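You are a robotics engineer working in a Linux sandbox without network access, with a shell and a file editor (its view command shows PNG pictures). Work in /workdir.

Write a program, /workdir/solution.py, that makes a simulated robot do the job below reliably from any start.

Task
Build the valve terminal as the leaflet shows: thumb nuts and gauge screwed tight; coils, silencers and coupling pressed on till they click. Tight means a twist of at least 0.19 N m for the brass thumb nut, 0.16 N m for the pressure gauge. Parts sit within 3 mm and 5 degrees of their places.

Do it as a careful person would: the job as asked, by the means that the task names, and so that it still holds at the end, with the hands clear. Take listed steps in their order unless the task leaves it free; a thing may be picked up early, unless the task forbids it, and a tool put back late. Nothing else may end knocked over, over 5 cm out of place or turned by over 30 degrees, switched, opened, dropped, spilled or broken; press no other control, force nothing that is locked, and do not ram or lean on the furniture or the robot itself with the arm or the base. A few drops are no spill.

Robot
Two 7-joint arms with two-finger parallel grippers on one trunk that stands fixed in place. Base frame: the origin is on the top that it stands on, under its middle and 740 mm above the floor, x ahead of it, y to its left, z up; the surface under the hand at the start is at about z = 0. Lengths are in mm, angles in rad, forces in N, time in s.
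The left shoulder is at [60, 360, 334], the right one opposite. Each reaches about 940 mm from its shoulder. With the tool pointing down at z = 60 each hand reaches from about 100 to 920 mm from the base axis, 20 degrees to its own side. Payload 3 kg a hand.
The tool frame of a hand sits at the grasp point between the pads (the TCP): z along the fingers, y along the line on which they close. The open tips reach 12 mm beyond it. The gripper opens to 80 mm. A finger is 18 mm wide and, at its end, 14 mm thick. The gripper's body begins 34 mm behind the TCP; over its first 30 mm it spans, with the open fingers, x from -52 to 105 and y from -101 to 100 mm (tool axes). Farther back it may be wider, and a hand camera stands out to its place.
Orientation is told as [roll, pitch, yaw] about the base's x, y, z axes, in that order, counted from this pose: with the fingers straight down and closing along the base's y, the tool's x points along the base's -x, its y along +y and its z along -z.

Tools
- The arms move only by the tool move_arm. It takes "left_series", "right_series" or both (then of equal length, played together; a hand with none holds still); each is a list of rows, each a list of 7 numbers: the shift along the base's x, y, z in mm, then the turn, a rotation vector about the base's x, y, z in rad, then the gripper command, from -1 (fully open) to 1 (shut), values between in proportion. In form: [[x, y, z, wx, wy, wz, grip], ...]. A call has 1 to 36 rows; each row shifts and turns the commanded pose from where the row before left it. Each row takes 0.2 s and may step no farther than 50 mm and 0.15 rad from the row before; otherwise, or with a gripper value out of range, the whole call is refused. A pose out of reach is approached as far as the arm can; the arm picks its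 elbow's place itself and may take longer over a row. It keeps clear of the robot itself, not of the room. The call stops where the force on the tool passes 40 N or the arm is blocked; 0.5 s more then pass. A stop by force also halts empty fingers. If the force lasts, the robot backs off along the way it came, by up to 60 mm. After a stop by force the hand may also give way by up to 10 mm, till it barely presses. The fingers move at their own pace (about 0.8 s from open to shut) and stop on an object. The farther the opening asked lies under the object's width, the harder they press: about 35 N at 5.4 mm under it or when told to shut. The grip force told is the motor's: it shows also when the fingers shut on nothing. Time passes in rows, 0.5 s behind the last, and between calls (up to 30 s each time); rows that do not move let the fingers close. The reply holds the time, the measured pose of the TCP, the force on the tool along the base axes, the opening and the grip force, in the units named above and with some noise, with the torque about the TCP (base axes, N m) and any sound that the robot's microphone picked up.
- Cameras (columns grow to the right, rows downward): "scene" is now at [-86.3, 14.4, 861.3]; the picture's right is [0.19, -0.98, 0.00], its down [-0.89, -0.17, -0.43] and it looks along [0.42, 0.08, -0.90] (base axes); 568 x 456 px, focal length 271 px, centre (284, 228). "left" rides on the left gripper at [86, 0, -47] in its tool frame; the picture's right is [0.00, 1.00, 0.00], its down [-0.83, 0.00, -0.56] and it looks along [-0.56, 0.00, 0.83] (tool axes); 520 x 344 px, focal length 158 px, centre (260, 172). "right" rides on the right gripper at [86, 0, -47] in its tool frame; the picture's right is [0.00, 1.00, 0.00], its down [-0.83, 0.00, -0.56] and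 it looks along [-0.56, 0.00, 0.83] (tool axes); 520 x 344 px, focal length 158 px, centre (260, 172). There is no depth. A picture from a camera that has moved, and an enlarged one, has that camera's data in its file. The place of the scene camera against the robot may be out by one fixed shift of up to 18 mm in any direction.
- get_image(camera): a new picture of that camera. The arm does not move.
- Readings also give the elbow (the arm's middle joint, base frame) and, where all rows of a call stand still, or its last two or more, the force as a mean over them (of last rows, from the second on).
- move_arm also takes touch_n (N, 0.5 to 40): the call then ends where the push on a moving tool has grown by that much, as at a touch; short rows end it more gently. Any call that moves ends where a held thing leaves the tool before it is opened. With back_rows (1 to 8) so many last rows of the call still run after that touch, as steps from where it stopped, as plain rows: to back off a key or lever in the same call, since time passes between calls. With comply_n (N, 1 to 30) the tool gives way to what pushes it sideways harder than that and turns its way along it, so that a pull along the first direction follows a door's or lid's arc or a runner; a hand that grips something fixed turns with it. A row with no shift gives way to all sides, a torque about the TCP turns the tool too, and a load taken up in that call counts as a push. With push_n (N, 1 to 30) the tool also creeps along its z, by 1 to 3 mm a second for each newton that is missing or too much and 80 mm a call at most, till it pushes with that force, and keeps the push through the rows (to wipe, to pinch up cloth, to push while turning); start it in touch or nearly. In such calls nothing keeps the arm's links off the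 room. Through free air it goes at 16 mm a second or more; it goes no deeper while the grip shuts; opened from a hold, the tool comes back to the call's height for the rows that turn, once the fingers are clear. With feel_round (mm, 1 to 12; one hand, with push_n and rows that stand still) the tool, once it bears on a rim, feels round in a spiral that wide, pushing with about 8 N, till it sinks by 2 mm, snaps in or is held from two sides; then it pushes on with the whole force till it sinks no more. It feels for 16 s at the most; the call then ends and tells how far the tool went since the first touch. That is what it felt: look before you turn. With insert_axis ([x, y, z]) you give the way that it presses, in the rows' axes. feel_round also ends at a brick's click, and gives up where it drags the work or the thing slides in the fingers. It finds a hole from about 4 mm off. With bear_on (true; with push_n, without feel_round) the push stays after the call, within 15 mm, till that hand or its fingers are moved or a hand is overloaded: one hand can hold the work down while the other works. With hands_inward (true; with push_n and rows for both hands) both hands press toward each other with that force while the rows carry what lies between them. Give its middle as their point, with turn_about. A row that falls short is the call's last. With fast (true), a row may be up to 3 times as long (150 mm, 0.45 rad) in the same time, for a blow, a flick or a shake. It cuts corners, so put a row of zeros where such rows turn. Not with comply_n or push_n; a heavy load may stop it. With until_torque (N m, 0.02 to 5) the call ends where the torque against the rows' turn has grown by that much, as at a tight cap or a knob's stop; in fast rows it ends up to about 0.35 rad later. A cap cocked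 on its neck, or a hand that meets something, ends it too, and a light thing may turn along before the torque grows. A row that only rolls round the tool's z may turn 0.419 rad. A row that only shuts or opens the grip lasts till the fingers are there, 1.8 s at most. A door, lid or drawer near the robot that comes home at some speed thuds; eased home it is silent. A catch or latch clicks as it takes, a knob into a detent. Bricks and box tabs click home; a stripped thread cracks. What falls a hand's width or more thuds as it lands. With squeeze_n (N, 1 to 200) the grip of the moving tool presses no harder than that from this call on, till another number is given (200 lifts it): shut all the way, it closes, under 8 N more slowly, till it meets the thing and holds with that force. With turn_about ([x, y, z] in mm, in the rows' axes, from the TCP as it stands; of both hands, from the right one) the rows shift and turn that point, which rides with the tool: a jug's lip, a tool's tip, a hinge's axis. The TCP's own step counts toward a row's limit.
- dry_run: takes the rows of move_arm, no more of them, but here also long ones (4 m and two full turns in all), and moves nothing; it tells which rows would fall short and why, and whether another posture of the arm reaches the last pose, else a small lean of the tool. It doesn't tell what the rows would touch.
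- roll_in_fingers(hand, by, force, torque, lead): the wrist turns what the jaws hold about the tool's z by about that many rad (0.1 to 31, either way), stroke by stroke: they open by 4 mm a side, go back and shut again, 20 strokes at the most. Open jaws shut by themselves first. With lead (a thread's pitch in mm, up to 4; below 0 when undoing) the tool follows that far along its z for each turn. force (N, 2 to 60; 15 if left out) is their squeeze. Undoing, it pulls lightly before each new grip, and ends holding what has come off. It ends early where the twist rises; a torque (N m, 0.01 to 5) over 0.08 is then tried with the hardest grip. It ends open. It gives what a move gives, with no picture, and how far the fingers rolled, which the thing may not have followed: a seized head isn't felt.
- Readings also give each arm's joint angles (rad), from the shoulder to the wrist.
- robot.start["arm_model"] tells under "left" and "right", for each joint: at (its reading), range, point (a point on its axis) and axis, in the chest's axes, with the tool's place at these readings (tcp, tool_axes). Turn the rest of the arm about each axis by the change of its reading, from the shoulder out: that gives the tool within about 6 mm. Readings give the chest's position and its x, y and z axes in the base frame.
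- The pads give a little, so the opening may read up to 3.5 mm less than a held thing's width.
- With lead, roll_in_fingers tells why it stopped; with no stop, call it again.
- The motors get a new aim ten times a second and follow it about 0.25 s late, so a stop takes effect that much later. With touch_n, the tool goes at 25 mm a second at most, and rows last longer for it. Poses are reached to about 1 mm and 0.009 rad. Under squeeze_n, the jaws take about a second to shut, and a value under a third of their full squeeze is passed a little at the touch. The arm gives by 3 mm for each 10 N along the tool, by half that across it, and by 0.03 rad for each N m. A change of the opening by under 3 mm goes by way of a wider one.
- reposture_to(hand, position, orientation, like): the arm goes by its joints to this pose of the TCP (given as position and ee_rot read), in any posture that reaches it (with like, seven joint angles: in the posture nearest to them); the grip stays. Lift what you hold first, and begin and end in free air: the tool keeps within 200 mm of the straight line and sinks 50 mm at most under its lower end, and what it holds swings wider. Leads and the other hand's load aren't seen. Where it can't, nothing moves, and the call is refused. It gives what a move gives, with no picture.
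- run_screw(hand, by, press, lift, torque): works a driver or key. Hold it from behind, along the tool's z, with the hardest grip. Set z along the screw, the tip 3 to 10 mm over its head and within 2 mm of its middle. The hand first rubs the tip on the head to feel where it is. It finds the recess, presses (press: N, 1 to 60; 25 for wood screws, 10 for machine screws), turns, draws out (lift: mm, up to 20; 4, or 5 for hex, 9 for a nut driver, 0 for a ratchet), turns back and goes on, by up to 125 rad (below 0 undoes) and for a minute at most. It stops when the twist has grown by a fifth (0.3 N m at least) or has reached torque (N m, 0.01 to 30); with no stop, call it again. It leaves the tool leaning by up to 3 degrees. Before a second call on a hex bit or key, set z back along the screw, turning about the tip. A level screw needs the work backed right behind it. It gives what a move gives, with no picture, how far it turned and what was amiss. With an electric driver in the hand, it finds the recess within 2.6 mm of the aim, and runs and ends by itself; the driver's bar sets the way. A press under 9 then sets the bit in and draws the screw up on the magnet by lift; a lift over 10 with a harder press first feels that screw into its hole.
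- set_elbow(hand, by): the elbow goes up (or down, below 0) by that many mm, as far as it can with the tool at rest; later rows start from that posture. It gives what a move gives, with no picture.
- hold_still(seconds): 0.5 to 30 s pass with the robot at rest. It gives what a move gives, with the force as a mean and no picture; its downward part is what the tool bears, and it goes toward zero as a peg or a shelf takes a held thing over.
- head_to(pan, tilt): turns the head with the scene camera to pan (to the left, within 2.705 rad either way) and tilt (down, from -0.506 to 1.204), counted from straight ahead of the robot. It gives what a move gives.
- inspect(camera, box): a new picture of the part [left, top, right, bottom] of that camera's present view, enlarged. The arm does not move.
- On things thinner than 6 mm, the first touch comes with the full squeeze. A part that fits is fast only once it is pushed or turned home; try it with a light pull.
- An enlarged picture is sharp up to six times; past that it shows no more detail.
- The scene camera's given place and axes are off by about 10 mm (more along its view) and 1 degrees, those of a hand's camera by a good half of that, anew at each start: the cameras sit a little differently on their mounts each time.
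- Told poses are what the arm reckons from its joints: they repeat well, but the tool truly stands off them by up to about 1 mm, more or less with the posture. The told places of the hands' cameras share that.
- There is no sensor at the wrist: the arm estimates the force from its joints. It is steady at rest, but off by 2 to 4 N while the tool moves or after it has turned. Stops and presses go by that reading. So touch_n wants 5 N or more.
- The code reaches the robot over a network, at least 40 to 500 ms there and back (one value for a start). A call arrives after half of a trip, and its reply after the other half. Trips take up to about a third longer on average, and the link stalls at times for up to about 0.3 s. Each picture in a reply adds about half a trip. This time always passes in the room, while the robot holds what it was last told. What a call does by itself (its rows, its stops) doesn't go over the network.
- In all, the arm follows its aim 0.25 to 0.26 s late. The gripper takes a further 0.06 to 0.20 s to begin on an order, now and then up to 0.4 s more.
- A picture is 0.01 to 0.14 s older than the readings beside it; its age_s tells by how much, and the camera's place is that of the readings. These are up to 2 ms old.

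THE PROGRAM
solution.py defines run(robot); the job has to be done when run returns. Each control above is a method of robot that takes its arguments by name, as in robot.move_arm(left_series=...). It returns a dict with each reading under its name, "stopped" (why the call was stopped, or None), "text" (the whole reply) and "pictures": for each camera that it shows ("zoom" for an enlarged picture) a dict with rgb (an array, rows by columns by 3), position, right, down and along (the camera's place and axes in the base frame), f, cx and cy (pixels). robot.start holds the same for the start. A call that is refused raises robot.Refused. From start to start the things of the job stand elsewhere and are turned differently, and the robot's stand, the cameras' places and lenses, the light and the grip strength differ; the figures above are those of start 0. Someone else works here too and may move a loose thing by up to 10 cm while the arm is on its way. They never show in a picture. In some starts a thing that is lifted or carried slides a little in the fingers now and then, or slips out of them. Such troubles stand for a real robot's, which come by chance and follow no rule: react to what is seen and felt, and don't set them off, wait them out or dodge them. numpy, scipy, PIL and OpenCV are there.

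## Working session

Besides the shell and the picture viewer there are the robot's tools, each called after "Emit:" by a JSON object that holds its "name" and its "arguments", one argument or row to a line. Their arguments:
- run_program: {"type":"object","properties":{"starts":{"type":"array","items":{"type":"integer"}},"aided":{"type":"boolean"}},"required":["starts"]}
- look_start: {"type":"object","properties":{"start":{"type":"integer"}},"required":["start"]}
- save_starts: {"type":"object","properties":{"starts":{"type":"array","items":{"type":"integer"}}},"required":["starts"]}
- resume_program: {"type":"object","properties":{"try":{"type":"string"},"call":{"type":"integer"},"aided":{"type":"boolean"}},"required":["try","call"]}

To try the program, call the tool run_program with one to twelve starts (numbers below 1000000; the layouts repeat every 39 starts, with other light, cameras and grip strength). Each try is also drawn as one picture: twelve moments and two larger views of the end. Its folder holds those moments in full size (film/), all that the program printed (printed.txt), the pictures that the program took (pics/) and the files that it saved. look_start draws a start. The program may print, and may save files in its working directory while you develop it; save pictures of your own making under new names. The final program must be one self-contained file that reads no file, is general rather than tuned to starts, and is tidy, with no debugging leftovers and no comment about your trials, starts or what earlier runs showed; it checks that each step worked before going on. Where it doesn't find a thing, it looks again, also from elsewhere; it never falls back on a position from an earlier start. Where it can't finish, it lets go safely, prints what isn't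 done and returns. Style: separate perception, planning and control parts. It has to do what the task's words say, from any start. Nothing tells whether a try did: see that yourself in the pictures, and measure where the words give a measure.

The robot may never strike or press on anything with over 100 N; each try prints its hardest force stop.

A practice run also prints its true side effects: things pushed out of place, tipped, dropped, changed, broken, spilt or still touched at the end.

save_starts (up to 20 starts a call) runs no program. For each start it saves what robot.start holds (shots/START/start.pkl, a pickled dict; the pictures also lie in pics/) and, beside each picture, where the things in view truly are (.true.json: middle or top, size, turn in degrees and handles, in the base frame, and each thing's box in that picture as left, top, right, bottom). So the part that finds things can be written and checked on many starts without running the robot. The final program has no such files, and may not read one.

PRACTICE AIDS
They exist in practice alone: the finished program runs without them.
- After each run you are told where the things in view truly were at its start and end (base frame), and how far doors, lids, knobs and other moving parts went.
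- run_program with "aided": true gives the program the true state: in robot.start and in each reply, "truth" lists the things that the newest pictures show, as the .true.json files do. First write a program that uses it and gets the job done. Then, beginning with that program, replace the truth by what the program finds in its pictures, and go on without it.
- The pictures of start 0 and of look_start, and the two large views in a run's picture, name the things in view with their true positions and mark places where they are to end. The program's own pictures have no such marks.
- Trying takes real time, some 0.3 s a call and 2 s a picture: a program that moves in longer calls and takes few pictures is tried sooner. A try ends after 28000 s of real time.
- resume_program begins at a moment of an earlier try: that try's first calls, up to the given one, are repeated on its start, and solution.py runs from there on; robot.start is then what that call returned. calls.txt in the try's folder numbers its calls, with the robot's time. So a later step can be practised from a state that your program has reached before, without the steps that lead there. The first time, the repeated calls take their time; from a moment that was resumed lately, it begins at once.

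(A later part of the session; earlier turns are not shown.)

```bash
        if not place:
            raise Mishap(f"there is no place to set the {arm.load.kind.name} down")
        arm.press(6, 1.2)
        thing = Thing(arm.load.kind, arm.tool @ arm.load.pose)
        arm.release(place.opening)
        self.bench.loose.append(thing)
        self.last_seen = thing.middle
        arm.rise()

    def insert(self, step):
        """Pushes the part from just above its seat onto it, or onto the beginning of its thread."""
        arm, part = self.arm, step.part

        def short():
            return (arm.tool @ arm.load.pose)[2, 3] - step.seat[2, 3] - part.thread

        clicked = arm.press(8, short() / 14 + 0.6, comply_n=3)
        if not clicked and short() > (5 if part.clicks else 2.6):
            clicked = arm.press(10, 1, feel_round=3)
        for force in (16, 24, 30) if part.clicks else ():
            if not clicked and short() < 5:
                clicked = arm.press(force, 1.5, comply_n=3)
        if not clicked and (part.clicks or short() > 2.6):
            raise Mishap(f"the {part.name} stays {short():.1f} mm short of its seat")

    def seen_on_seat(self, step, views, height=0.0, leeway=0.4):
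        """The part as the views show it on its seat, or some height over it. None if it is not there."""
        seat = raised(self.bench.seat(step, self.arm.side), height)
        others = [thing for thing in self.bench.built() if norm(thing.pose[:3, 3] - raised(seat, -height)[:3, 3]) > 3]
        thing = fit_pose(views, Thing(step.part, seat), (0.4, 0.4, leeway, 0.005, 0.005, 0.02), others, reach=3.0)
        return thing if thing.match > 0.45 and norm(thing.pose[:2, 3] - seat[:2, 3]) < 2.5 else None

    def look_at_seat(self, step):
        seat = self.bench.seat(step, self.arm.side)
        return self.arm.look(carried(seat, step.part.middle + CORNERS * (step.part.size / 2 + 14)))

    def put_on(self, step):
        """Gets a part and puts it on. Tells whether it did, or only set a part down to take it better."""
        if not (self.arm and self.arm.grasp):
            self.fetch(step)
        arm, part = self.arm, step.part
        place = arm.load.kind is part and self.carry(lambda: self.planner.seating(arm.side, step, arm.grasp),
                                                     part.entry - part.thread + 5)
        if not place:
            self.set_down()
            return False
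        self.insert(step)
        arm.release(place.opening)
        self.last_seen = arm.tool[:3, 3]
        arm.rise()
        if not self.seen_on_seat(step, self.look_at_seat(step), part.thread):
            raise Mishap(f"the {part.name} is not seen on its seat")
        self.bench.seated.append(Thing(part, self.bench.seat(step, arm.side)))
        return True

    def recover(self, mishap):
        """Backs away after a mishap, letting go if the fingers no longer hold their part."""
        print(f"trying again: {mishap}")
        arm = self.arm
        if not arm:
            return
        if self.aim is not None:
            self.planner.setbacks.append((arm.side, self.aim))
        if arm.grasp and not arm.holds():
            self.last_seen = arm.tool[:3, 3]
            arm.release(max(arm.grasp.width, arm.opening) + 6)
        arm.play(arm.rows(between(arm.tool, lifted(arm.tool, arm.load), 15)))

    def persist(self, action, *arguments):
        """Repeats an action until it tells that it has worked."""
        for _ in range(self.ATTEMPTS):
            try:
                if action(*arguments):
                    return
            except (Mishap, self.robot.Refused) as mishap:
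                self.recover(mishap)
        raise LookupError("too many attempts have failed")

    def build(self):
        for step in STEPS[len(self.bench.seated):]:
            self.last_seen = None
            self.persist(self.put_on, step)
            if step.part.thread:
                raise LookupError("thread")


def run(robot):
    job = Job(robot)
    try:
        job.prepare()
        job.build()
    except (Mishap, LookupError) as trouble:
        print(trouble)
E
python - <<'E'
def sub(f,a,b,n=1):
    s=open(f).read(); assert s.count(a)>=1,(f,a); open(f,'w').write(s.replace(a,b) if n==0 else s.replace(a,b,n))
f='d_planning.py'
sub(f,'''def stagings(arm, goal, then, load):
    """Poses in free air, each with a posture from which the arm gets to the goal and through what comes then."""
    high = lifted(goal, load, CLEAR_HEIGHT + 55)
    radius, azimuth = arm.polar(high)
    staging = high.copy()
    if radius > 360:
        inward = min(-SIDES[arm.side] * azimuth, 0.95)
        staging[:3, 3] = arm.place(360, -SIDES[arm.side] * inward, high[2, 3])
        staging = moved(staging, turn=(0, 0, arm.polar(staging)[1] - azimuth))
''','''def staging_pose(arm, tool, load):
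    """A pose like the given one, but far enough from the table and the leaflet for the arm to change its posture."""
    staging = lifted(tool, load, STAGING_HEIGHT)
    radius, azimuth = arm.polar(staging)
    if radius > 360:
        inward = min(-SIDES[arm.side] * azimuth, 0.95)
        staging[:3, 3] = arm.place(360, -SIDES[arm.side] * inward, staging[2, 3])
    return moved(staging, turn=(0, 0, arm.polar(staging)[1] - azimuth))


def stagings(arm, goal, then, load):
    """Poses in free air, each with a posture from which the arm gets to the goal and through what comes then."""
    staging = staging_pose(arm, goal, load)
''')
sub(f,'''# above everything on the manifold and round it
''','''# above everything on the manifold and round it
STAGING_HEIGHT = CLEAR_HEIGHT + 55  # the tool may sink while the arm changes its posture
''')
sub(f,'''def skew(load):''','''def squared(load):
    """The load as the closing pads leave it: midway between them, and square to them."""
    across = max((sign * load.pose[:3, axis] for axis in (0, 1) for sign in (-1, 1)), key=lambda way: way[1])
    frame = moved(load.pose, turn=np.cross(across, (0, 1, 0)), about=(0, 0, 0))
    return Thing(load.kind, moved(frame, (0, -frame[1, 3], 0)), load.match)


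def skew(load):''')
sub(f,'''def calibration_poses(''','''def blind_spot(unseen, manifold):
    """The middle of the largest patch among the unseen spots on which a part could stand. None if there is none."""
    for place, _, radius, _ in PILLARS:
        unseen = unseen[norm(unseen[:, :2] - place, axis=1) > radius + 15]
    if not len(unseen):
        return None
    company = KDTree(unseen).query_ball_point(unseen, 100, return_length=True)
    best = np.argmax(company * np.exp(-norm(unseen - manifold[:3, 3], axis=1) / 300))
    return unseen[best] if company[best] > 2 else None


def calibration_poses(''')
sub('c_perception.py','''def calibrate(views''','''def usual_leaflet(manifold):
    """A leaflet that stands close behind the manifold, to keep clear of as long as the true one has not been seen."""
    return Thing(LEAFLET, manifold @ pose((175, 25, -11.7)) @ LEAFLET.rests[0])


def calibrate(views''')
E
cd /workdir && cat > dev/foot.py <<'E'

# ---- dev footer ----
import sys as _sys, time as _time, pickle as _pickle, traceback as _tb, os as _os
np.set_printoptions(precision=3, suppress=True, linewidth=200)
def _d(t):
    if t is None: return 'None'
    return f'{t.kind.name.split()[-1]}({t.pose[0,3]:.1f},{t.pose[1,3]:.1f},{t.pose[2,3]:.1f} y{np.degrees(bearing(t.pose[:3,0])):.1f} t{np.degrees(t.tilt()):.1f} m{t.match:.2f})'
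def _t(T):
    return 'None' if T is None else f'[{T[0,3]:.1f},{T[1,3]:.1f},{T[2,3]:.1f} h{np.degrees(wrapped(heading_of(T))):.0f} l{-np.degrees(np.arctan2(T[2,0],-T[2,2])):.0f}]'
class _Proxy:
    def __init__(s, r, n=0): s._r, s.n, s.start, s.Refused, s.t, s.truth = r, n, r.start, r.Refused, 0, None
    def __getattr__(s, name):
        if name.startswith('_'): raise AttributeError(name)
        f = getattr(s._r, name)
        def g(**k):
            s.n += 1
            opts = {a: (len(b) if a.endswith('series') else np.round(b, 2).tolist() if isinstance(b, (list, float)) else b) for a, b in k.items() if a != 'insert_axis'}
            try: r = f(**k)
            except s.Refused as e:
                print(f'  #{s.n} {name} {opts} REFUSED {e}', flush=True); raise
            s.t = r.get('time_s', s.t)
            if r.get('truth'): s.truth = r['truth']
            h = k.get('hand') or ('left' if 'left_series' in k else 'right')
            if name == 'dry_run': print(f'  #{s.n} dry', 'ok' if 'every row' in r['text'] else r['text'][:330].replace('\n', ' '), flush=True)
            elif h + '_position' in r and name != 'head_to':
                extra = [l for l in r['text'].split('\n') if not l.startswith(('left_', 'right_', 'chest', 'head pan', 'time_s', 'left joints', 'right joints', 'stops so'))]
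                print(f'  #{s.n} t{s.t:.0f}', '' if name == 'move_arm' else name, str(opts).replace("'", '').replace('_series', ''), r[h + '_position'], r[h + '_ee_rot'], 'F', r[h + '_force'], 'T', r[h + '_wrist_torque'][2], 'o', r[h + '_opening'], 'q', np.round(r[h + '_joint angles'], 1).tolist() if name != 'move_arm' or len(k[h + '_series']) > 8 else '', *extra, flush=True)
            else: print(f'  #{s.n} {name}', *opts.values(), flush=True)
            return r
        return g
def _wrap(owner, name, show):
    f = owner[name] if isinstance(owner, dict) else getattr(owner, name)
    def g(*a, **k):
        t = _time.process_time(); r = f(*a, **k); t = _time.process_time() - t
        print(f'{name}:', show(r, *a), f'cpu{t:.1f}' if t > .5 else '', flush=True); return r
    owner.__setitem__(name, g) if isinstance(owner, dict) else setattr(owner, name, g)
_wrap(Bench, 'take_stock', lambda r, *a: ' '.join(_d(t) for t in r))
_wrap(Planner, 'plan', lambda r, s, step, things, *a: f'{step.part.name} of {len(things)}: ' + (f'{r.side} cost {r.cost:.1f} {_d(r.thing)} {_t(r.pick.tool)} w{r.grasp.width} o{r.pick.opening} c{r.pick.cost:.1f}' if r else 'None'))
_wrap(globals(), 'fit_load', lambda r, v, t, l: f'{_d(l)} -> {_d(r)}')
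_wrap(globals(), 'calibrate', lambda r, v, *a: f'{np.r_[difference(np.eye(4), r[0])]} {r[1][:2,3]} {bearing(r[1][:3,0]):.4f} agree {r[2]:.2f}/{len(v)}')
_wrap(globals(), 'find_manifold', lambda r, *a: _d(r))
_wrap(globals(), 'find_leaflet', lambda r, *a: _d(r))
_fit = fit_pose
def fit_pose(*a, **k):
    r = _fit(*a, **k); who = _sys._getframe(1).f_code.co_name
    if who not in ('best_fit', '<listcomp>', 'fit_load'): print(f'fit[{who}]: {_d(a[1])} -> {_d(r)}', flush=True)
    return r
class _Pickler(_pickle.Pickler):
    def persistent_id(s, o):
        if isinstance(o, _Proxy): return 'robot'
        if isinstance(o, (Kind, type)):
            for n, v in globals().items():
                if v is o: return n
def _restore(path, robot):
    class U(_pickle.Unpickler):
        def persistent_load(s, n): return robot if n == 'robot' else globals()[n]
    return U(open(path, 'rb')).load()
_persist = Job.persist
def _p(s, action, *a):
    print(f'== {action.__name__} {len(s.bench.seated)} {a[0].part.name if a and isinstance(a[0], Step) else ""} call {s.robot.n} t{s.robot.t:.0f}', flush=True)
    with open(f'state_{s.robot.n}.pkl', 'wb') as f: _Pickler(f).dump(s.__dict__)
    return _persist(s, action, *a)
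Job.persist = _p
_run = run
def run(robot):
    out = _sys.stdout; _sys.stdout = open('out.txt', 'w'); t = _time.time()
    robot = _Proxy(robot, RESUME[1] if RESUME else 0)
    if RESUME:
        def init(s, r):
            s.__dict__.update(_restore(f'/workdir/runs/{RESUME[0]}/state_{RESUME[1]}.pkl', r))
        Job.__init__, Job.prepare = init, lambda s: None
    try: (globals().get('experiment') or _run)(robot)
    except Exception: print(_tb.format_exc()); print(_tb.format_exc()[-600:], file=out)
    print(f'END t{robot.t:.0f} real {_time.time() - t:.0f} cpu {_time.process_time():.0f}', flush=True)
    _sys.stdout = out
E
cat > build.py <<'E'
"""build.py final | dev [run call] [experiment file]"""
import sys,glob
s=''.join(open(f).read().rstrip('\n')+'\n\n\n' for f in sorted(glob.glob('/workdir/src/[a-f]_*.py'))).rstrip('\n')+'\n'
a=sys.argv[1:]
if a[0]=='dev':
    s+=open('/workdir/dev/foot.py').read()+f'RESUME={(a[1],int(a[2])) if len(a)>2 else None}\n'
    if a[-1].endswith('.py'): s+=open(a[-1]).read()
compile(s,'solution.py','exec')
open('/workdir/solution.py','w').write(s); print(len(s.splitlines()),'lines')
E
python build.py dev; python --version; head -20 runs/006_start3/calls.txt
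```

```text
1796 lines
Python 3.13.15
1 2.1 s move_arm
2 5.5 s move_arm
3 6.9 s move_arm
4 7.9 s move_arm
5 9.3 s move_arm
6 11.1 s move_arm
7 12.7 s move_arm
8 12.8 s inspect
9 14.2 s move_arm
10 15.9 s move_arm
11 16.9 s move_arm
12 17.0 s inspect
13 18.5 s move_arm
14 20.0 s move_arm
15 20.1 s inspect
16 21.4 s move_arm
17 23.4 s move_arm
18 24.8 s move_arm
19 25.8 s move_arm
20 27.2 s move_arm
```

Emit:
{"name": "run_program", "arguments": {
  "starts": [3,0],
  "aided": true
}}

```text
start 3: the program ran to its end; ended at 1495 s after 1074 calls; force stops 2, the hardest at 40 N; side effects: none; picture: runs/012_start3/film.png
truly, at the start (base frame, mm): seal plate middle [276.0, 94.0, 12.0], turned -94.0 degrees; solenoid valve middle [249.0, 331.0, 26.0], turned 75.0 degrees; seal plate middle [275.0, 157.0, 12.0], turned -86.0 degrees; solenoid valve middle [189.0, 201.0, 26.0], turned 71.0 degrees; seal plate middle [281.0, 216.0, 12.0], turned -80.0 degrees; blanking block middle [497.0, 328.0, 14.0], turned 34.0 degrees; seal plate middle [275.0, 265.0, 12.0], turned -93.0 degrees; solenoid valve middle [413.0, 206.0, 26.0], turned 177.0 degrees; clamp bar middle [498.0, 35.0, 4.0], turned -97.0 degrees; brass thumb nut middle [444.0, -507.0, 8.0], turned -170.0 degrees; brass thumb nut middle [378.0, -321.0, 8.0], turned -84.0 degrees; valve coil middle [485.0, -164.0, 14.0], turned -63.0 degrees; valve coil middle [180.0, -35.0, 14.0], turned -132.0 degrees; valve coil middle [408.0, 96.0, 14.0], turned -10.0 degrees; pressure gauge middle [170.0, -98.0, 17.0], turned 105.0 degrees; silencer middle [483.0, -215.0, 23.0], turned 45.0 degrees
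truly, at the end (base frame, mm): seal plate middle [355.0, -34.0, 30.0], turned -90.0 degrees; solenoid valve middle [355.0, -166.0, 58.0], turned -90.0 degrees; seal plate middle [355.0, -78.0, 30.0], turned -89.0 degrees; solenoid valve middle [355.0, -78.0, 58.0], turned -90.0 degrees; seal plate middle [355.0, -166.0, 30.0], turned -90.0 degrees; blanking block middle [355.0, -122.0, 46.0], turned -90.0 degrees; seal plate middle [355.0, -122.0, 30.0], turned 90.0 degrees; solenoid valve middle [355.0, -34.0, 58.0], turned -90.0 degrees; clamp bar middle [498.0, 35.0, 4.0], turned -97.0 degrees; brass thumb nut middle [444.0, -507.0, 8.0], turned -170.0 degrees; brass thumb nut middle [378.0, -321.0, 8.0], turned -84.0 degrees; valve coil middle [485.0, -164.0, 14.0], turned -63.0 degrees; valve coil middle [180.0, -35.0, 14.0], turned -132.0 degrees; valve coil middle [408.0, 96.0, 14.0], turned -10.0 degrees; pressure gauge middle [170.0, -98.0, 17.0], turned 105.0 degrees; silencer middle [483.0, -215.0, 23.0], turned 45.0 degrees

start 0: the program ran to its end; ended at 217 s after 191 calls; force stops 0; side effects: none; picture: runs/012_start0/film.png
truly, at the start (base frame, mm): seal plate middle [280.0, 303.0, 12.0], turned -83.0 degrees; solenoid valve middle [216.0, 9.0, 26.0], turned -21.0 degrees; seal plate middle [274.0, 363.0, 12.0], turned -96.0 degrees; solenoid valve middle [423.0, 148.0, 26.0], turned 143.0 degrees; seal plate middle [277.0, 408.0, 12.0], turned -88.0 degrees; blanking block middle [547.0, 404.0, 14.0], turned -99.0 degrees; seal plate middle [284.0, 463.0, 12.0], turned -87.0 degrees; solenoid valve middle [398.0, 501.0, 26.0], turned -82.0 degrees; clamp bar middle [555.0, -171.0, 4.0], turned 27.0 degrees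; brass thumb nut middle [461.0, 31.0, 8.0], turned -10.0 degrees; brass thumb nut middle [379.0, -118.0, 8.0], turned 164.0 degrees; valve coil middle [467.0, 251.0, 14.0], turned -45.0 degrees; valve coil middle [190.0, 92.0, 14.0], turned 84.0 degrees; valve coil middle [398.0, 354.0, 14.0], turned -144.0 degrees; pressure gauge middle [150.0, -127.0, 17.0], turned 122.0 degrees; silencer middle [95.0, -226.0, 23.0], turned 143.0 degrees
truly, at the end (base frame, mm): seal plate middle [355.0, 166.0, 30.0], turned 90.0 degrees; solenoid valve middle [216.0, 9.0, 26.0], turned -21.0 degrees; seal plate middle [274.0, 363.0, 12.0], turned -96.0 degrees; solenoid valve middle [423.0, 148.0, 26.0], turned 143.0 degrees; seal plate middle [277.0, 408.0, 12.0], turned -88.0 degrees; blanking block middle [547.0, 404.0, 14.0], turned -99.0 degrees; solenoid valve middle [398.0, 501.0, 26.0], turned -82.0 degrees; clamp bar middle [555.0, -171.0, 4.0], turned 27.0 degrees; brass thumb nut middle [461.0, 31.0, 8.0], turned -10.0 degrees; brass thumb nut middle [379.0, -118.0, 8.0], turned 164.0 degrees; valve coil middle [467.0, 251.0, 14.0], turned -45.0 degrees; valve coil middle [190.0, 92.0, 14.0], turned 84.0 degrees; valve coil middle [398.0, 354.0, 14.0], turned -144.0 degrees; pressure gauge middle [150.0, -127.0, 17.0], turned 122.0 degrees; silencer middle [95.0, -226.0, 23.0], turned 143.0 degrees; silencer middle [483.0, -272.0, 23.0], turned -7.0 degrees
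```

```bash
cd /workdir/runs; grep -v '^  #' 012_start0/out.txt | cut -c1-420 | head -60; tail -32 012_start0/out.txt | cut -c1-250; tail -2 012_start0/calls.txt
```

```text
find_manifold: manifold(367.5,102.5,0.0 y0.0 t0.0 m1.00) cpu0.9
find_manifold: manifold(363.2,91.2,0.0 y0.0 t0.0 m1.00) 
find_manifold: manifold(357.0,90.0,0.0 y0.0 t0.0 m0.93) 
find_manifold: manifold(367.0,95.0,0.0 y0.0 t0.0 m0.99) 
find_manifold: manifold(367.0,102.5,0.0 y0.0 t0.0 m1.00) 
find_manifold: manifold(364.5,96.2,0.0 y0.0 t0.0 m1.00) 
calibrate: [-2.64  -9.624 -9.919 -0.     0.006  0.009] [355.105 101.079] 0.0003 agree 4.83/5 
find_manifold: manifold(362.1,98.5,0.0 y0.0 t0.0 m0.99) 
find_manifold: manifold(362.1,97.3,0.0 y0.0 t0.0 m0.98) 
find_manifold: manifold(359.6,102.3,0.0 y-1.7 t0.0 m0.99) 
find_manifold: manifold(354.6,106.0,0.0 y0.0 t0.0 m1.00) 
find_manifold: manifold(357.1,102.3,0.0 y-1.7 t0.0 m1.00) 
calibrate: [ 2.15  -2.789  0.92   0.004  0.002 -0.001] [355.527  99.847] 0.0034 agree 4.76/5 
calibrate: [ 14.464 -26.32    2.888  -0.041  -0.016   0.004] [355.105 101.079] 0.0003 agree 0.97/8 cpu0.5
find_leaflet: leaflet(535.0,122.5,0.0 y0.3 t62.0 m0.78) cpu0.7
take_stock: plate(274.5,366.0,10.0 y176.0 t0.0 m0.90) plate(280.2,305.4,10.0 y-172.7 t0.0 m0.90) block(543.6,406.4,0.0 y173.7 t0.0 m0.94) nut(460.3,33.7,0.0 y-173.3 t0.0 m0.90) nut(379.0,-115.3,0.0 y166.2 t0.0 m0.93) coil(464.1,252.6,0.0 y-160.8 t0.0 m0.81) coil(397.1,356.2,0.0 y-138.6 t0.0 m0.85) coil(192.6,91.7,0.0 y46.2 t0.0 m0.75) valve(398.1,505.6,0.0 y8.2 t0.0 m0.64) valve(422.3,149.0,0.0 y-127.7 t0.0 m0.56) va
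== put_on 0 seal plate call 59 t63
plan: seal plate of 2: right cost 3.1 plate(280.2,305.4,10.0 y-172.7 t0.0 m0.90) [280.2,305.4,20.5 h97 l0] w56 o74 c0.0 
take_stock: plate(274.2,363.0,10.0 y174.6 t0.0 m0.95) plate(280.4,303.1,10.0 y-172.4 t0.0 m0.92) cpu2.5
plan: seal plate of 1: right cost 1.5 plate(280.4,303.1,10.0 y-172.4 t0.0 m0.92) [280.4,303.1,20.5 h98 l0] w56 o74 c0.0 
fit[fetch]: plate(280.4,303.1,10.0 y-172.4 t0.0 m0.92) -> plate(280.6,303.3,9.9 y-172.4 t0.0 m0.97)
fit[fetch]: plate(280.6,303.3,9.9 y-172.4 t0.0 m0.97) -> plate(280.5,303.3,9.8 y-172.3 t0.1 m0.94)
fit_load: plate(-0.3,0.0,10.6 y90.0 t180.0 m1.00) -> plate(-0.4,0.0,10.6 y90.0 t180.0 m0.65) 
fit[seen_on_seat]: plate(355.3,165.8,28.0 y0.2 t0.0 m1.00) -> plate(355.4,166.4,27.5 y0.2 t0.2 m0.98)
== put_on 1 seal plate call 84 t120
plan: seal plate of 1: right cost 4.1 plate(274.2,363.0,10.0 y174.6 t0.0 m0.95) [274.2,363.0,20.5 h85 l0] w56 o74 c0.0 
trying again: the right arm finds no way to [274. 363. 114.]
plan: seal plate of 1: right cost 4.8 plate(274.2,363.0,10.0 y174.6 t0.0 m0.95) [274.2,363.0,20.5 h-95 l0] w56 o74 c0.0 
trying again: the right arm finds no way to [274. 363. 114.]
plan: seal plate of 1: right cost 6.1 plate(274.2,363.0,10.0 y174.6 t0.0 m0.95) [274.2,363.0,20.5 h85 l0] w56 o74 c0.0 
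trying again: the right arm finds no way to [274. 363. 114.]
plan: seal plate of 1: right cost 6.8 plate(274.2,363.0,10.0 y174.6 t0.0 m0.95) [274.2,363.0,20.5 h-95 l0] w56 o74 c0.0 
trying again: the right arm finds no way to [274. 363. 114.]
plan: seal plate of 1: left cost 7.3 plate(274.2,363.0,10.0 y174.6 t0.0 m0.95) [274.2,363.0,20.5 h-95 l0] w56 o74 c0.0 
trying again: the left arm finds no way to [274. 363. 114.]
plan: seal plate of 1: left cost 5.8 plate(274.2,363.0,10.0 y174.6 t0.0 m0.95) [274.2,363.0,20.5 h85 l0] w56 o74 c0.0 
trying again: the left arm finds no way to [274. 363. 114.]
plan: seal plate of 1: left cost 7.8 plate(274.2,363.0,10.0 y174.6 t0.0 m0.95) [274.2,363.0,20.5 h-95 l0] w56 o74 c0.0 
trying again: the left arm finds no way to [274. 363. 114.]
plan: seal plate of 1: left cost 7.8 plate(274.2,363.0,10.0 y174.6 t0.0 m0.95) [274.2,363.0,20.5 h85 l0] w56 o74 c0.0 
trying again: the left arm finds no way to [274. 363. 114.]
plan: seal plate of 1: left cost 12.3 plate(274.2,363.0,10.0 y174.6 t0.0 m0.95) [274.3,363.9,25.3 h85 l-17] w56 o74 c0.0 cpu2.1
trying again: the left arm finds no way to [274. 364. 117.]
plan: seal plate of 1: left cost 13.0 plate(274.2,363.0,10.0 y174.6 t0.0 m0.95) [274.4,365.1,26.0 h85 l-45] w56 o74 c0.0 cpu2.4
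trying again: the left arm finds no way to [274. 365. 118.]
plan: seal plate of 1: left cost 13.2 plate(274.2,363.0,10.0 y174.6 t0.0 m0.95) [274.1,361.5,26.1 h85 l30] w56 o74 c0.0 cpu2.8
trying again: the left arm finds no way to [274. 362. 118.]
plan: seal plate of 1: left cost 13.2 plate(274.2,363.0,10.0 y174.6 t0.0 m0.95) [274.4,364.5,26.1 h-95 l30] w56 o74 c0.0 cpu3.5
trying again: the left arm finds no way to [274. 364. 118.]
too many attempts have failed
END t217 real 462 cpu 34
  #178 t191  {right: 1} [269.5, -67.5, 169.2] [0.004, 0.002, -1.995] F [-3.8, -1.7, 1.3] T -0.16 o 74.0 q 
plan: seal plate of 1: left cost 7.3 plate(274.2,363.0,10.0 y174.6 t0.0 m0.95) [274.2,363.0,20.5 h-95 l0] w56 o74 c0.0 
  #179 dry ok
  #180 t192  {right: 1} [269.5, -67.5, 169.2] [0.004, 0.002, -1.995] F [-2.9, -2.0, 1.8] T -0.17 o 74.0 q 
  #181 t197 reposture_to {hand: right, position: [130.6, -713.01, 320.0], orientation: [0.0, -0.0, -1.37], like: [-1.39, -0.58, 0.02, 2.66, 0.01, 1.06, -0.01]} [130.1, -712.9, 319.7] [0.002, 0.0, -1.372] F [2.1, 0.3, 2.6] T -0.1 o 74.0 q [-1.4, -0.6,
  #182 dry ok
  #183 t198  {right: 3} [150.3, -810.6, 320.4] [0.002, 0.005, -1.37] F [1.8, 1.4, 2.4] T -0.15 o 74.0 q 
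trying again: the left arm finds no way to [274. 363. 114.]
  #184 t199  {left: 1} [150.7, 809.4, 319.7] [-0.002, 0.004, 1.372] F [-2.4, -3.4, -1.5] T -0.1 o 74.0 q 
plan: seal plate of 1: left cost 5.8 plate(274.2,363.0,10.0 y174.6 t0.0 m0.95) [274.2,363.0,20.5 h85 l0] w56 o74 c0.0 
trying again: the left arm finds no way to [274. 363. 114.]
  #185 t200  {left: 1} [150.7, 809.4, 319.6] [-0.002, 0.004, 1.372] F [-2.4, -3.2, -1.3] T -0.07 o 74.0 q 
plan: seal plate of 1: left cost 7.8 plate(274.2,363.0,10.0 y174.6 t0.0 m0.95) [274.2,363.0,20.5 h-95 l0] w56 o74 c0.0 
trying again: the left arm finds no way to [274. 363. 114.]
  #186 t201  {left: 1} [150.7, 809.4, 319.6] [-0.002, 0.004, 1.372] F [-2.5, -3.2, -1.5] T -0.07 o 74.0 q 
plan: seal plate of 1: left cost 7.8 plate(274.2,363.0,10.0 y174.6 t0.0 m0.95) [274.2,363.0,20.5 h85 l0] w56 o74 c0.0 
trying again: the left arm finds no way to [274. 363. 114.]
  #187 t202  {left: 1} [150.7, 809.4, 319.6] [-0.002, 0.004, 1.372] F [-2.7, -3.5, -1.5] T -0.07 o 74.0 q 
plan: seal plate of 1: left cost 12.3 plate(274.2,363.0,10.0 y174.6 t0.0 m0.95) [274.3,363.9,25.3 h85 l-17] w56 o74 c0.0 cpu2.1
trying again: the left arm finds no way to [274. 364. 117.]
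  #188 t205  {left: 1} [150.7, 809.4, 319.6] [-0.002, 0.004, 1.372] F [-2.6, -2.9, -1.6] T -0.01 o 74.0 q 
plan: seal plate of 1: left cost 13.0 plate(274.2,363.0,10.0 y174.6 t0.0 m0.95) [274.4,365.1,26.0 h85 l-45] w56 o74 c0.0 cpu2.4
trying again: the left arm finds no way to [274. 365. 118.]
  #189 t209  {left: 1} [150.7, 809.4, 319.7] [-0.002, 0.004, 1.372] F [-2.5, -2.3, -1.4] T 0.05 o 74.0 q 
plan: seal plate of 1: left cost 13.2 plate(274.2,363.0,10.0 y174.6 t0.0 m0.95) [274.1,361.5,26.1 h85 l30] w56 o74 c0.0 cpu2.8
trying again: the left arm finds no way to [274. 362. 118.]
  #190 t212  {left: 1} [150.7, 809.4, 319.6] [-0.002, 0.004, 1.372] F [-2.0, -1.7, -1.3] T 0.1 o 74.0 q 
plan: seal plate of 1: left cost 13.2 plate(274.2,363.0,10.0 y174.6 t0.0 m0.95) [274.4,364.5,26.1 h-95 l30] w56 o74 c0.0 cpu3.5
trying again: the left arm finds no way to [274. 364. 118.]
  #191 t217  {left: 1} [150.7, 809.4, 319.6] [-0.002, 0.004, 1.372] F [-1.4, -1.7, -1.3] T 0.02 o 74.0 q 
too many attempts have failed
END t217 real 462 cpu 34
188 212.3 s move_arm
189 216.8 s move_arm
```

```bash
cd /workdir/runs && sed -n '/== put_on 0/,/== put_on 1/p' 012_start0/out.txt | grep '^  #' | cut -c1-230; grep -E 'dry [^o]|REFUSED' 012_start0/out.txt | cut -c1-330 | sed -n '1p;2p;8p;15p;30p;40p'; grep REFUSED 012_start0/out.txt | cut -c1-400 | head -2; grep -v '^  #' 012_start3/out.txt | cut -c1-200 | grep -E '^(==|trying|calib|END|fit_load|fit.seen)' | head -60
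```

```text
  #60 dry ok
  #61 t81  {right: 36} [502.7, -216.9, 185.6] [-0.005, 0.0, 0.597] F [-1.0, 0.9, 0.0] T 0.06 o 74.0 q [0.1, -0.0, 0.2, 2.5, -0.0, 0.6, -0.3]
  #62 t87  {right: 20} [279.6, 306.0, 113.3] [0.0, 0.002, 1.702] F [0.1, -0.3, 1.1] T 0.1 o 74.0 q [0.7, 0.9, 0.6, 1.5, -0.6, 0.9, -0.1]
  #63 inspect right [158, 82, 371, 223]
  #64 t90  {right: 1} [280.5, 303.2, 112.9] [0.0, 0.0, 1.702] F [-0.1, 0.0, -1.8] T 0.1 o 74.0 q 
  #65 t91  {right: 3} [280.6, 303.0, 35.4] [0.0, 0.0, 1.702] F [-0.9, -0.7, 1.0] T 0.03 o 74.0 q 
  #66 inspect right [182, 173, 330, 271]
  #67 t92  {right: 2} [280.7, 303.2, 33.2] [0.0, 0.002, 1.702] F [0.6, -0.1, -1.2] T 0.06 o 74.0 q 
  #68 t94  {right: 2} [280.8, 303.2, 33.2] [0.0, 0.0, 1.71] F [0.1, -1.7, -0.4] T 0.07 o 74.0 q 
  #69 t94  {right: 2} [279.7, 303.2, 34.1] [0.0, 0.0, 1.701] F [0.9, 2.7, -2.7] T 0.06 o 74.0 q 
  #70 t96  {right: 4, touch_n: 8} [280.6, 303.0, 20.4] [0.002, 0.002, 1.701] F [-1.4, -4.0, 2.0] T -0.05 o 74.0 q 
  #71 t98  {right: 1} [280.6, 303.0, 20.6] [0.0, 0.0, 1.709] F [-2.2, -2.0, 3.5] T 0.02 o 55.2 q 
  #72 t99  {right: 5} [281.1, 302.8, 113.6] [0.002, 0.002, 1.709] F [-2.4, -2.8, 2.2] T -0.05 o 55.2 q 
  #73 dry ok
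  #74 t104  {right: 22} [355.3, 166.7, 114.0] [-0.002, 0.0, -1.576] F [-2.7, -0.8, 3.7] T 0.02 o 55.2 q [0.1, 0.9, 1.1, 1.9, -1.0, 1.0, -3.0]
  #75 t105  {right: 2} [354.7, 165.7, 67.6] [-0.002, 0.0, -1.559] F [-2.8, -2.1, 1.3] T 0.08 o 55.2 q 
  #76 inspect right [176, 190, 335, 295]
  #77 t107  {right: 2} [355.6, 166.0, 55.0] [-0.002, -0.001, -1.569] F [0.2, -2.9, -0.3] T 0.19 o 55.2 q 
  #78 t108  {right: 2} [355.5, 166.1, 56.1] [0.007, -0.002, -1.569] F [-1.0, -2.9, 2.5] T 0.21 o 55.2 q 
  #79 t109  {right: 2} [355.7, 167.2, 56.0] [-0.002, -0.002, -1.569] F [-1.9, -3.2, 1.4] T 0.07 o 55.2 q 
  #80 t111  {right: 10, push_n: 8, comply_n: 3} [355.1, 166.8, 43.6] [-0.002, -0.002, -1.569] F [-1.4, -3.0, 1.5] T 0.17 o 55.2 q [0.1, 1.0, 1.0, 1.9, -1.1, 0.9, -3.0]
  #81 t117  {right: 6, push_n: 10, feel_round: 3} [354.8, 167.5, 40.7] [0.0, -0.004, -1.576] F [-1.2, -4.6, 4.5] T -0.05 o 55.2 q  the right tool went since the first touch: [-0.1, 0.5, 0.1] stopped in row 6 (right hand): it sank 
  #82 t118  {right: 1} [354.8, 167.5, 40.6] [0.0, -0.004, -1.576] F [-1.5, -2.9, 2.9] T -0.06 o 64.0 q 
  #83 t120  {right: 3} [355.0, 167.1, 114.2] [0.0, -0.002, -1.576] F [-1.2, -2.0, 0.5] T -0.01 o 64.0 q 
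  #84 inspect right [204, 137, 311, 208]
  #85 dry right hand would fall short: row 23, 24 (row 23: the arm would meet the other arm; short by 3.0 mm and 0.052 rad; another posture of the arm reaches the last pose)
  #86 dry right hand would fall short: row 24 (row 24: the arm would meet the other arm; short by 17.0 mm and 0.14 rad; another posture of the arm reaches the last pose)
  #95 dry right hand would fall short: row 21, 22 (row 21: the arm would meet the other arm; short by 19.0 mm and 0.0 rad; another posture of the arm reaches the last pose)
  #104 dry right hand would fall short: row 16 (row 16: the arm would meet the other arm; short by 18.0 mm and 0.017 rad; another posture of the arm reaches the last pose)
  #123 dry right hand would fall short: row 16 (row 16: the arm would meet the other arm; short by 19.0 mm and 0.017 rad; another posture of the arm reaches the last pose)
  #135 dry right hand would fall short: row 21 (row 21: the arm would meet the other arm; short by 14.0 mm and 0.122 rad; another posture of the arm reaches the last pose)
  #126 reposture_to {'hand': 'right', 'position': [269.41, -67.17, 169.0], 'orientation': [0.0, -0.0, -2.0], 'like': [-2.59, 0.27, -2.7, 2.84, 0.22, 0.56, -3.49]} REFUSED it found no way there; nothing moved
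  #172 reposture_to {'hand': 'right', 'position': [269.41, -67.17, 169.0], 'orientation': [0.0, -0.0, -2.0], 'like': [-2.59, 0.27, -2.7, 2.84, 0.22, 0.56, -3.49]} REFUSED it found no way there; nothing moved
calibrate: [-2.457 -0.741  3.297 -0.009 -0.    -0.005] [355.391 -99.06 ] 0.0018 agree 4.76/5 
calibrate: [ 5.723 -1.101  3.413 -0.007 -0.002  0.004] [354.973 -99.057] -0.0030 agree 4.79/5 
calibrate: [-22.096  -8.926  18.491  -0.009   0.012   0.014] [355.391 -99.06 ] 0.0018 agree 1.88/6 
== put_on 0 seal plate call 56 t65
fit_load: plate(-0.2,0.0,10.2 y-90.0 t179.8 m1.00) -> plate(-0.4,0.0,10.2 y-90.0 t179.8 m0.92) 
fit[seen_on_seat]: plate(355.2,-33.1,28.0 y-0.2 t0.0 m1.00) -> plate(355.1,-33.2,27.6 y0.0 t0.2 m1.00)
== put_on 1 seal plate call 79 t100
fit_load: plate(0.2,0.0,11.5 y90.0 t179.8 m1.00) -> plate(-0.1,-0.0,11.5 y89.9 t179.8 m0.89) 
fit[seen_on_seat]: plate(355.4,-77.1,28.0 y0.1 t0.0 m1.00) -> plate(355.3,-77.0,27.4 y0.2 t0.1 m1.00)
== put_on 2 seal plate call 107 t151
fit_load: plate(-0.1,0.0,10.3 y90.0 t179.9 m1.00) -> plate(-0.3,-0.1,11.9 y90.1 t179.8 m0.85) 
fit[seen_on_seat]: plate(355.4,-121.1,28.0 y0.1 t0.0 m1.00) -> plate(355.2,-121.2,27.4 y-0.3 t0.2 m1.00)
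== put_on 3 seal plate call 131 t183
fit_load: plate(-0.1,0.0,12.7 y90.0 t179.9 m1.00) -> plate(-0.2,-0.1,12.7 y90.0 t179.9 m0.79) 
fit[seen_on_seat]: plate(355.5,-165.1,28.0 y0.1 t0.0 m1.00) -> plate(355.2,-164.8,27.5 y0.3 t0.2 m0.99)
== put_on 4 solenoid valve call 155 t217
fit_load: valve(0.1,0.0,22.5 y-90.0 t180.0 m1.00) -> valve(0.0,-0.0,22.5 y-90.0 t180.0 m0.60) 
fit[seen_on_seat]: valve(355.3,-33.1,32.0 y0.1 t0.0 m1.00) -> valve(355.2,-33.1,31.6 y0.1 t0.2 m0.75)
== put_on 5 solenoid valve call 178 t248
fit_load: valve(-0.1,0.0,22.0 y-90.0 t179.8 m1.00) -> valve(-4.0,0.0,19.8 y-90.1 t172.2 m0.61) 
fit_load: valve(-4.0,0.0,19.8 y-90.1 t172.2 m0.61) -> valve(-3.7,0.0,19.9 y-90.1 t172.2 m0.64) 
trying again: the solenoid valve stays 3.3 mm short of its seat
fit_load: valve(-3.7,0.0,19.9 y-90.1 t172.2 m0.64) -> valve(-3.9,0.1,19.8 y-90.1 t172.2 m0.62) 
trying again: the solenoid valve stays 3.1 mm short of its seat
fit_load: valve(-3.9,0.1,19.8 y-90.1 t172.2 m0.62) -> valve(-3.5,0.1,19.9 y-90.1 t172.2 m0.66) 
trying again: the solenoid valve stays 3.3 mm short of its seat
fit_load: valve(-3.5,0.1,19.9 y-90.1 t172.2 m0.66) -> valve(-3.7,0.1,19.9 y-90.1 t172.2 m0.62) 
trying again: the solenoid valve stays 3.2 mm short of its seat
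fit_load: valve(-3.7,0.1,19.9 y-90.1 t172.2 m0.62) -> valve(-3.9,-0.0,19.8 y-90.2 t172.2 m0.62) 
trying again: the solenoid valve stays 3.2 mm short of its seat
fit_load: valve(-3.9,-0.0,19.8 y-90.2 t172.2 m0.62) -> valve(-3.6,0.0,19.9 y-90.2 t172.2 m0.65) 
trying again: the solenoid valve stays 3.0 mm short of its seat
fit_load: valve(-3.6,0.0,19.9 y-90.2 t172.2 m0.65) -> valve(-3.9,0.1,19.8 y-90.2 t172.2 m0.63) 
trying again: the solenoid valve stays 3.1 mm short of its seat
fit_load: valve(-3.9,0.1,19.8 y-90.2 t172.2 m0.63) -> valve(-4.1,0.0,19.8 y-90.2 t172.2 m0.63) 
trying again: the solenoid valve stays 3.0 mm short of its seat
fit_load: valve(-4.1,0.0,19.8 y-90.2 t172.2 m0.63) -> valve(-4.2,-0.0,19.8 y-90.1 t172.2 m0.63) 
trying again: the solenoid valve stays 2.8 mm short of its seat
fit_load: valve(-4.2,-0.0,19.8 y-90.1 t172.2 m0.63) -> valve(-4.1,0.0,19.8 y-90.1 t172.2 m0.61) 
fit[seen_on_seat]: valve(355.4,-77.1,32.0 y0.1 t0.0 m1.00) -> valve(355.4,-77.0,31.8 y-0.1 t0.2 m0.82)
== put_on 6 blanking block call 299 t418
fit_load: block(-0.1,0.0,22.2 y90.0 t179.5 m1.00) -> block(-0.0,-0.1,22.2 y90.0 t179.6 m0.87) 
fit[seen_on_seat]: block(354.9,-121.1,32.0 y-0.2 t0.0 m1.00) -> block(355.1,-121.4,31.2 y0.1 t0.2 m0.99)
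== put_on 7 solenoid valve call 324 t456
trying again: the right arm finds no way to [249. 332. 124.]
fit_load: valve(-3.8,0.0,16.2 y-0.0 t162.8 m1.00) -> valve(-3.8,0.0,16.2 y0.0 t162.8 m0.83) 
fit_load: valve(-1.3,0.0,22.8 y-90.0 t179.9 m1.00) -> valve(-1.3,-0.1,22.8 y-90.0 t179.9 m0.59) 
fit[seen_on_seat]: valve(355.5,-165.1,32.0 y0.1 t0.0 m1.00) -> valve(355.3,-164.9,31.7 y-0.2 t0.2 m0.72)
== put_on 8 clamp bar call 402 t560
END t1494 real 2599 cpu 291
```

```bash
cd /workdir/runs && sed -n '/== put_on 8/,$p' 012_start3/out.txt | grep -v '^  #' | cut -c1-330 | head -14;  sed -n '/== put_on 5/,/== put_on 6/p' 012_start3/out.txt | cut -c1-200 | head -36; grep -m1 take_stock 012_start3/out.txt;  grep -m1 take_stock 012_start0/out.txt; grep -n 'passed its' 012_start3/out.txt | cut -c1-420; sed -n '/== put_on 8/,$p' 012_start3/out.txt | grep -m3 inspect
```

```text
== put_on 8 clamp bar call 402 t560
plan: clamp bar of 1: None 
plan: clamp bar of 0: None 
take_stock: nut(378.4,-319.7,0.0 y136.4 t0.0 m0.97) coil(485.8,-163.3,0.0 y164.7 t0.0 m0.83) coil(408.4,97.0,0.0 y52.4 t0.0 m0.76) coupling(444.3,-281.0,0.0 y142.7 t0.0 m0.87) cpu5.0
plan: clamp bar of 1: None 
plan: clamp bar of 0: None 
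take_stock: coil(408.4,97.4,0.0 y45.8 t0.0 m0.87) coil(484.2,-161.7,0.0 y90.0 t0.0 m0.81) bar(498.5,36.6,0.0 y83.8 t0.0 m0.79) cpu6.3
plan: clamp bar of 1: None 
plan: clamp bar of 0: None 
take_stock: nut(378.2,-319.3,0.0 y127.1 t0.0 m0.95) coil(486.1,-162.7,0.0 y-179.1 t0.0 m0.84) coupling(444.4,-280.7,0.0 y138.8 t0.0 m0.89) silencer(484.2,-213.1,0.0 y151.5 t0.0 m0.66) cpu6.7
plan: clamp bar of 1: None 
plan: clamp bar of 0: None 
take_stock: coil(485.7,-163.9,0.0 y110.5 t0.0 m0.70) bar(499.0,35.4,0.0 y82.7 t0.0 m0.99) silencer(484.1,-213.2,0.0 y-168.3 t0.0 m0.70) thing(480.9,-192.3,0.0 y0.0 t0.0 m0.00) cpu1.1
plan: clamp bar of 1: None 
== put_on 5 solenoid valve call 178 t248
plan: solenoid valve of 2: right cost 9.8 valve(189.4,202.1,0.0 y160.9 t0.0 m0.82) [189.4,202.1,22.0 h161 l0] w24 o42 c0.0 cpu1.6
  #179 dry ok
  #180 t253  {right: 9} [190.9, 201.8, 124.3] [-0.002, 0.002, 2.806] F [-2.6, 3.0, 0.0] T 0.04 o 41.6 q [0.5, 0.6, 0.9, 2.1, -0.7, 0.8, -1.0]
  #181 inspect right [134, 65, 367, 219]
take_stock: valve(188.9,202.4,-0.0 y160.5 t0.0 m0.81) cpu0.8
plan: solenoid valve of 1: right cost 1.4 valve(188.9,202.4,-0.0 y160.5 t0.0 m0.81) [188.9,202.4,22.0 h-110 l0] w56 o74 c0.0 
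  #182 dry ok
  #183 t257  {right: 12} [188.2, 201.6, 123.8] [-0.007, 0.0, -1.902] F [-2.4, 1.9, 0.3] T 0.16 o 73.6 q [0.3, 0.8, 1.1, 2.1, -1.0, 0.9, -2.4]
  #184 t259  {right: 1} [188.1, 202.9, 123.4] [0.002, 0.003, -1.915] F [-1.9, 2.8, -0.1] T 0.11 o 73.6 q 
  #185 t260  {right: 2} [188.6, 203.0, 71.0] [0.005, -0.005, -1.915] F [-2.1, 2.5, 0.0] T 0.13 o 73.6 q 
  #186 inspect right [180, 147, 348, 259]
fit[fetch]: valve(188.9,202.4,-0.0 y160.5 t0.0 m0.81) -> valve(189.3,202.1,-0.0 y160.9 t0.0 m0.77)
fit[fetch]: valve(189.3,202.1,-0.0 y160.9 t0.0 m0.77) -> valve(189.3,202.2,-0.1 y160.7 t0.1 m0.82)
  #187 t261  {right: 2} [189.6, 202.6, 70.2] [0.002, 0.003, -1.906] F [-2.0, 2.3, 0.1] T 0.08 o 73.6 q 
  #188 t262  {right: 2} [189.8, 202.0, 70.7] [-0.004, -0.007, -1.906] F [-1.8, 2.0, 0.4] T 0.07 o 73.6 q 
  #189 t263  {right: 2} [189.1, 202.0, 70.6] [0.002, 0.004, -1.906] F [-2.4, 1.9, 0.8] T 0.06 o 73.6 q 
  #190 t266  {right: 13, touch_n: 8} [188.9, 202.5, 21.9] [0.003, -0.005, -1.915] F [-0.6, 1.1, 1.0] T 0.02 o 73.6 q [0.4, 1.0, 0.9, 2.0, -1.1, 0.8, -2.3]
  #191 t268  {right: 1} [189.2, 202.3, 22.0] [0.003, -0.002, -1.911] F [-0.9, 0.6, 1.4] T 0.01 o 55.8 q 
  #192 t270  {right: 6} [189.1, 201.7, 124.7] [0.003, -0.002, -1.911] F [0.9, -1.1, -1.2] T -0.1 o 55.8 q 
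  #193 dry ok
  #194 t275  {right: 21} [355.7, -77.2, 124.5] [-0.005, -0.003, 1.572] F [0.9, 1.2, -1.6] T -0.11 o 55.8 q [-0.2, 0.0, 1.0, 2.7, -0.1, 0.4, -0.8]
  #195 t276  {right: 2} [355.3, -77.1, 78.4] [0.003, -0.007, 1.573] F [-0.4, -1.7, -0.5] T -0.14 o 55.8 q 
  #196 inspect right [131, 166, 400, 344]
fit_load: valve(-0.1,0.0,22.0 y-90.0 t179.8 m1.00) -> valve(-4.0,0.0,19.8 y-90.1 t172.2 m0.61) 
  #197 t277  {right: 2} [355.0, -76.3, 123.7] [0.004, -0.005, 1.572] F [0.2, -1.4, -1.2] T -0.15 o 55.8 q 
  #198 dry ok
  #199 t278  {right: 2} [355.6, -78.8, 122.1] [0.002, 0.138, 1.571] F [-0.4, 0.3, -1.7] T -0.06 o 55.8 q 
  #200 t279  {right: 2} [355.4, -77.8, 77.5] [0.0, 0.136, 1.571] F [-0.3, 0.1, -1.6] T 0.0 o 55.8 q 
  #201 inspect right [127, 160, 404, 344]
fit_load: valve(-4.0,0.0,19.8 y-90.1 t172.2 m0.61) -> valve(-3.7,0.0,19.9 y-90.1 t172.2 m0.64) 
  #202 t281  {right: 2} [355.7, -78.5, 64.9] [-0.009, 0.136, 1.571] F [0.0, 0.8, -2.2] T 0.01 o 55.8 q 
  #203 t282  {right: 2} [354.9, -77.9, 65.5] [0.0, 0.136, 1.573] F [0.2, 0.7, -2.5] T 0.02 o 55.8 q 
  #204 t283  {right: 2} [354.9, -77.9, 65.2] [0.0, 0.136, 1.573] F [0.1, 0.3, -2.5] T 0.03 o 55.8 q 
  #205 t285  {right: 8, push_n: 8, comply_n: 3} [355.3, -76.1, 55.4] [0.007, 0.129, 1.573] F [1.6, 2.6, 1.8] T -0.15 o 55.8 q 
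  #206 t290  {right: 6, push_n: 10, feel_round: 3} [355.4, -75.8, 55.5] [0.005, 0.143, 1.573] F [0.1, -0.8, -0.2] T -0.17 o 55.8 q  the right tool went since the first touch: [0.1, 0.3, 0.2] stopped i
take_stock: plate(276.8,263.7,10.0 y176.1 t0.0 m0.86) plate(281.9,215.5,10.0 y-169.9 t0.0 m0.86) plate(276.3,157.9,10.0 y-177.0 t0.0 m0.87) plate(277.1,94.7,10.0 y174.9 t0.0 m0.85) block(493.5,322.8,0.0 y124.6 t0.0 m0.91) nut(443.9,-506.9,0.0 y135.0 t0.0 m0.89) nut(378.0,-320.8,0.0 y143.3 t0.0 m0.93) coil(481.7,-163.6,0.0 y147.3 t0.0 m0.78) coil(407.6,95.2,0.0 y-136.8 t0.0 m0.76) coil(182.8,-33.5,0.0 y90.0 t0.0 m0.78) valve(412.4,204.6,0.0 y-92.4 t0.0 m0.55) valve(192.7,202.5,0.0 y159.4 t0.0 m0.59) bar(495.4,34.4,0.0 y83.1 t0.0 m0.87) cap(428.6,409.6,0.0 y-142.9 t0.0 m0.75) cap(354.3,410.3,0.0 y47.5 t0.0 m0.79) coupling(442.8,-281.0,0.0 y146.8 t0.0 m0.88) valve(252.4,331.0,0.0 y164.1 t0.0 m0.46) holder(271.0,-371.4,0.0 y89.9 t0.0 m0.97) gauge(171.3,-95.5,0.0 y61.4 t0.0 m0.67) silencer(481.4,-214.2,0.0 y76.2 t0.0 m0.60) silencer(250.6,-140.6,0.0 y64.8 t0.0 m0.90) cpu3.2
take_stock: plate(274.5,366.0,10.0 y176.0 t0.0 m0.90) plate(280.2,305.4,10.0 y-172.7 t0.0 m0.90) block(543.6,406.4,0.0 y173.7 t0.0 m0.94) nut(460.3,33.7,0.0 y-173.3 t0.0 m0.90) nut(379.0,-115.3,0.0 y166.2 t0.0 m0.93) coil(464.1,252.6,0.0 y-160.8 t0.0 m0.81) coil(397.1,356.2,0.0 y-138.6 t0.0 m0.85) coil(192.6,91.7,0.0 y46.2 t0.0 m0.75) valve(398.1,505.6,0.0 y8.2 t0.0 m0.64) valve(422.3,149.0,0.0 y-127.7 t0.0 m0.56) valve(218.8,8.7,0.0 y68.4 t0.0 m0.75) bar(550.0,-163.2,0.0 y-151.9 t0.0 m0.91) cap(428.2,621.1,0.0 y55.8 t0.0 m0.80) cap(353.8,622.1,0.0 y58.7 t0.0 m0.82) coupling(323.4,-201.6,0.0 y150.3 t0.0 m0.95) holder(272.1,-170.6,0.0 y90.4 t0.0 m0.96) gauge(153.7,-127.4,0.0 y139.0 t0.0 m0.77) silencer(480.3,-265.3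,0.0 y62.0 t0.0 m0.78) silencer(99.8,-226.3,0.0 y48.2 t0.0 m0.75) cpu7.5
135:  #104 t148  {right: 6, push_n: 10, feel_round: 3} [354.8, -76.2, 40.6] [0.0, 0.0, 1.573] F [4.4, -1.3, 1.8] T -0.11 o 55.1 q  the right tool went since the first touch: [0.0, 0.4, 0.0] stopped in row 6 (right hand): the force on the tool passed its limit at 40 N (the readings are from after the stop); the commanded pose is now the measured one
167:  #128 t180  {right: 6, push_n: 10, feel_round: 3} [355.1, -122.6, 40.8] [0.003, 0.007, -1.572] F [0.3, -0.3, 1.1] T -0.01 o 55.4 q  the right tool went since the first touch: [-0.5, -0.9, -7.9] stopped in row 6 (right hand): the force on the tool passed its limit at 40 N (the readings are from after the stop); the commanded pose is now the measured one
  #405 inspect right [0, 0, 264, 175]
  #406 inspect right [0, 111, 264, 285]
  #407 inspect right [256, 0, 520, 175]
```

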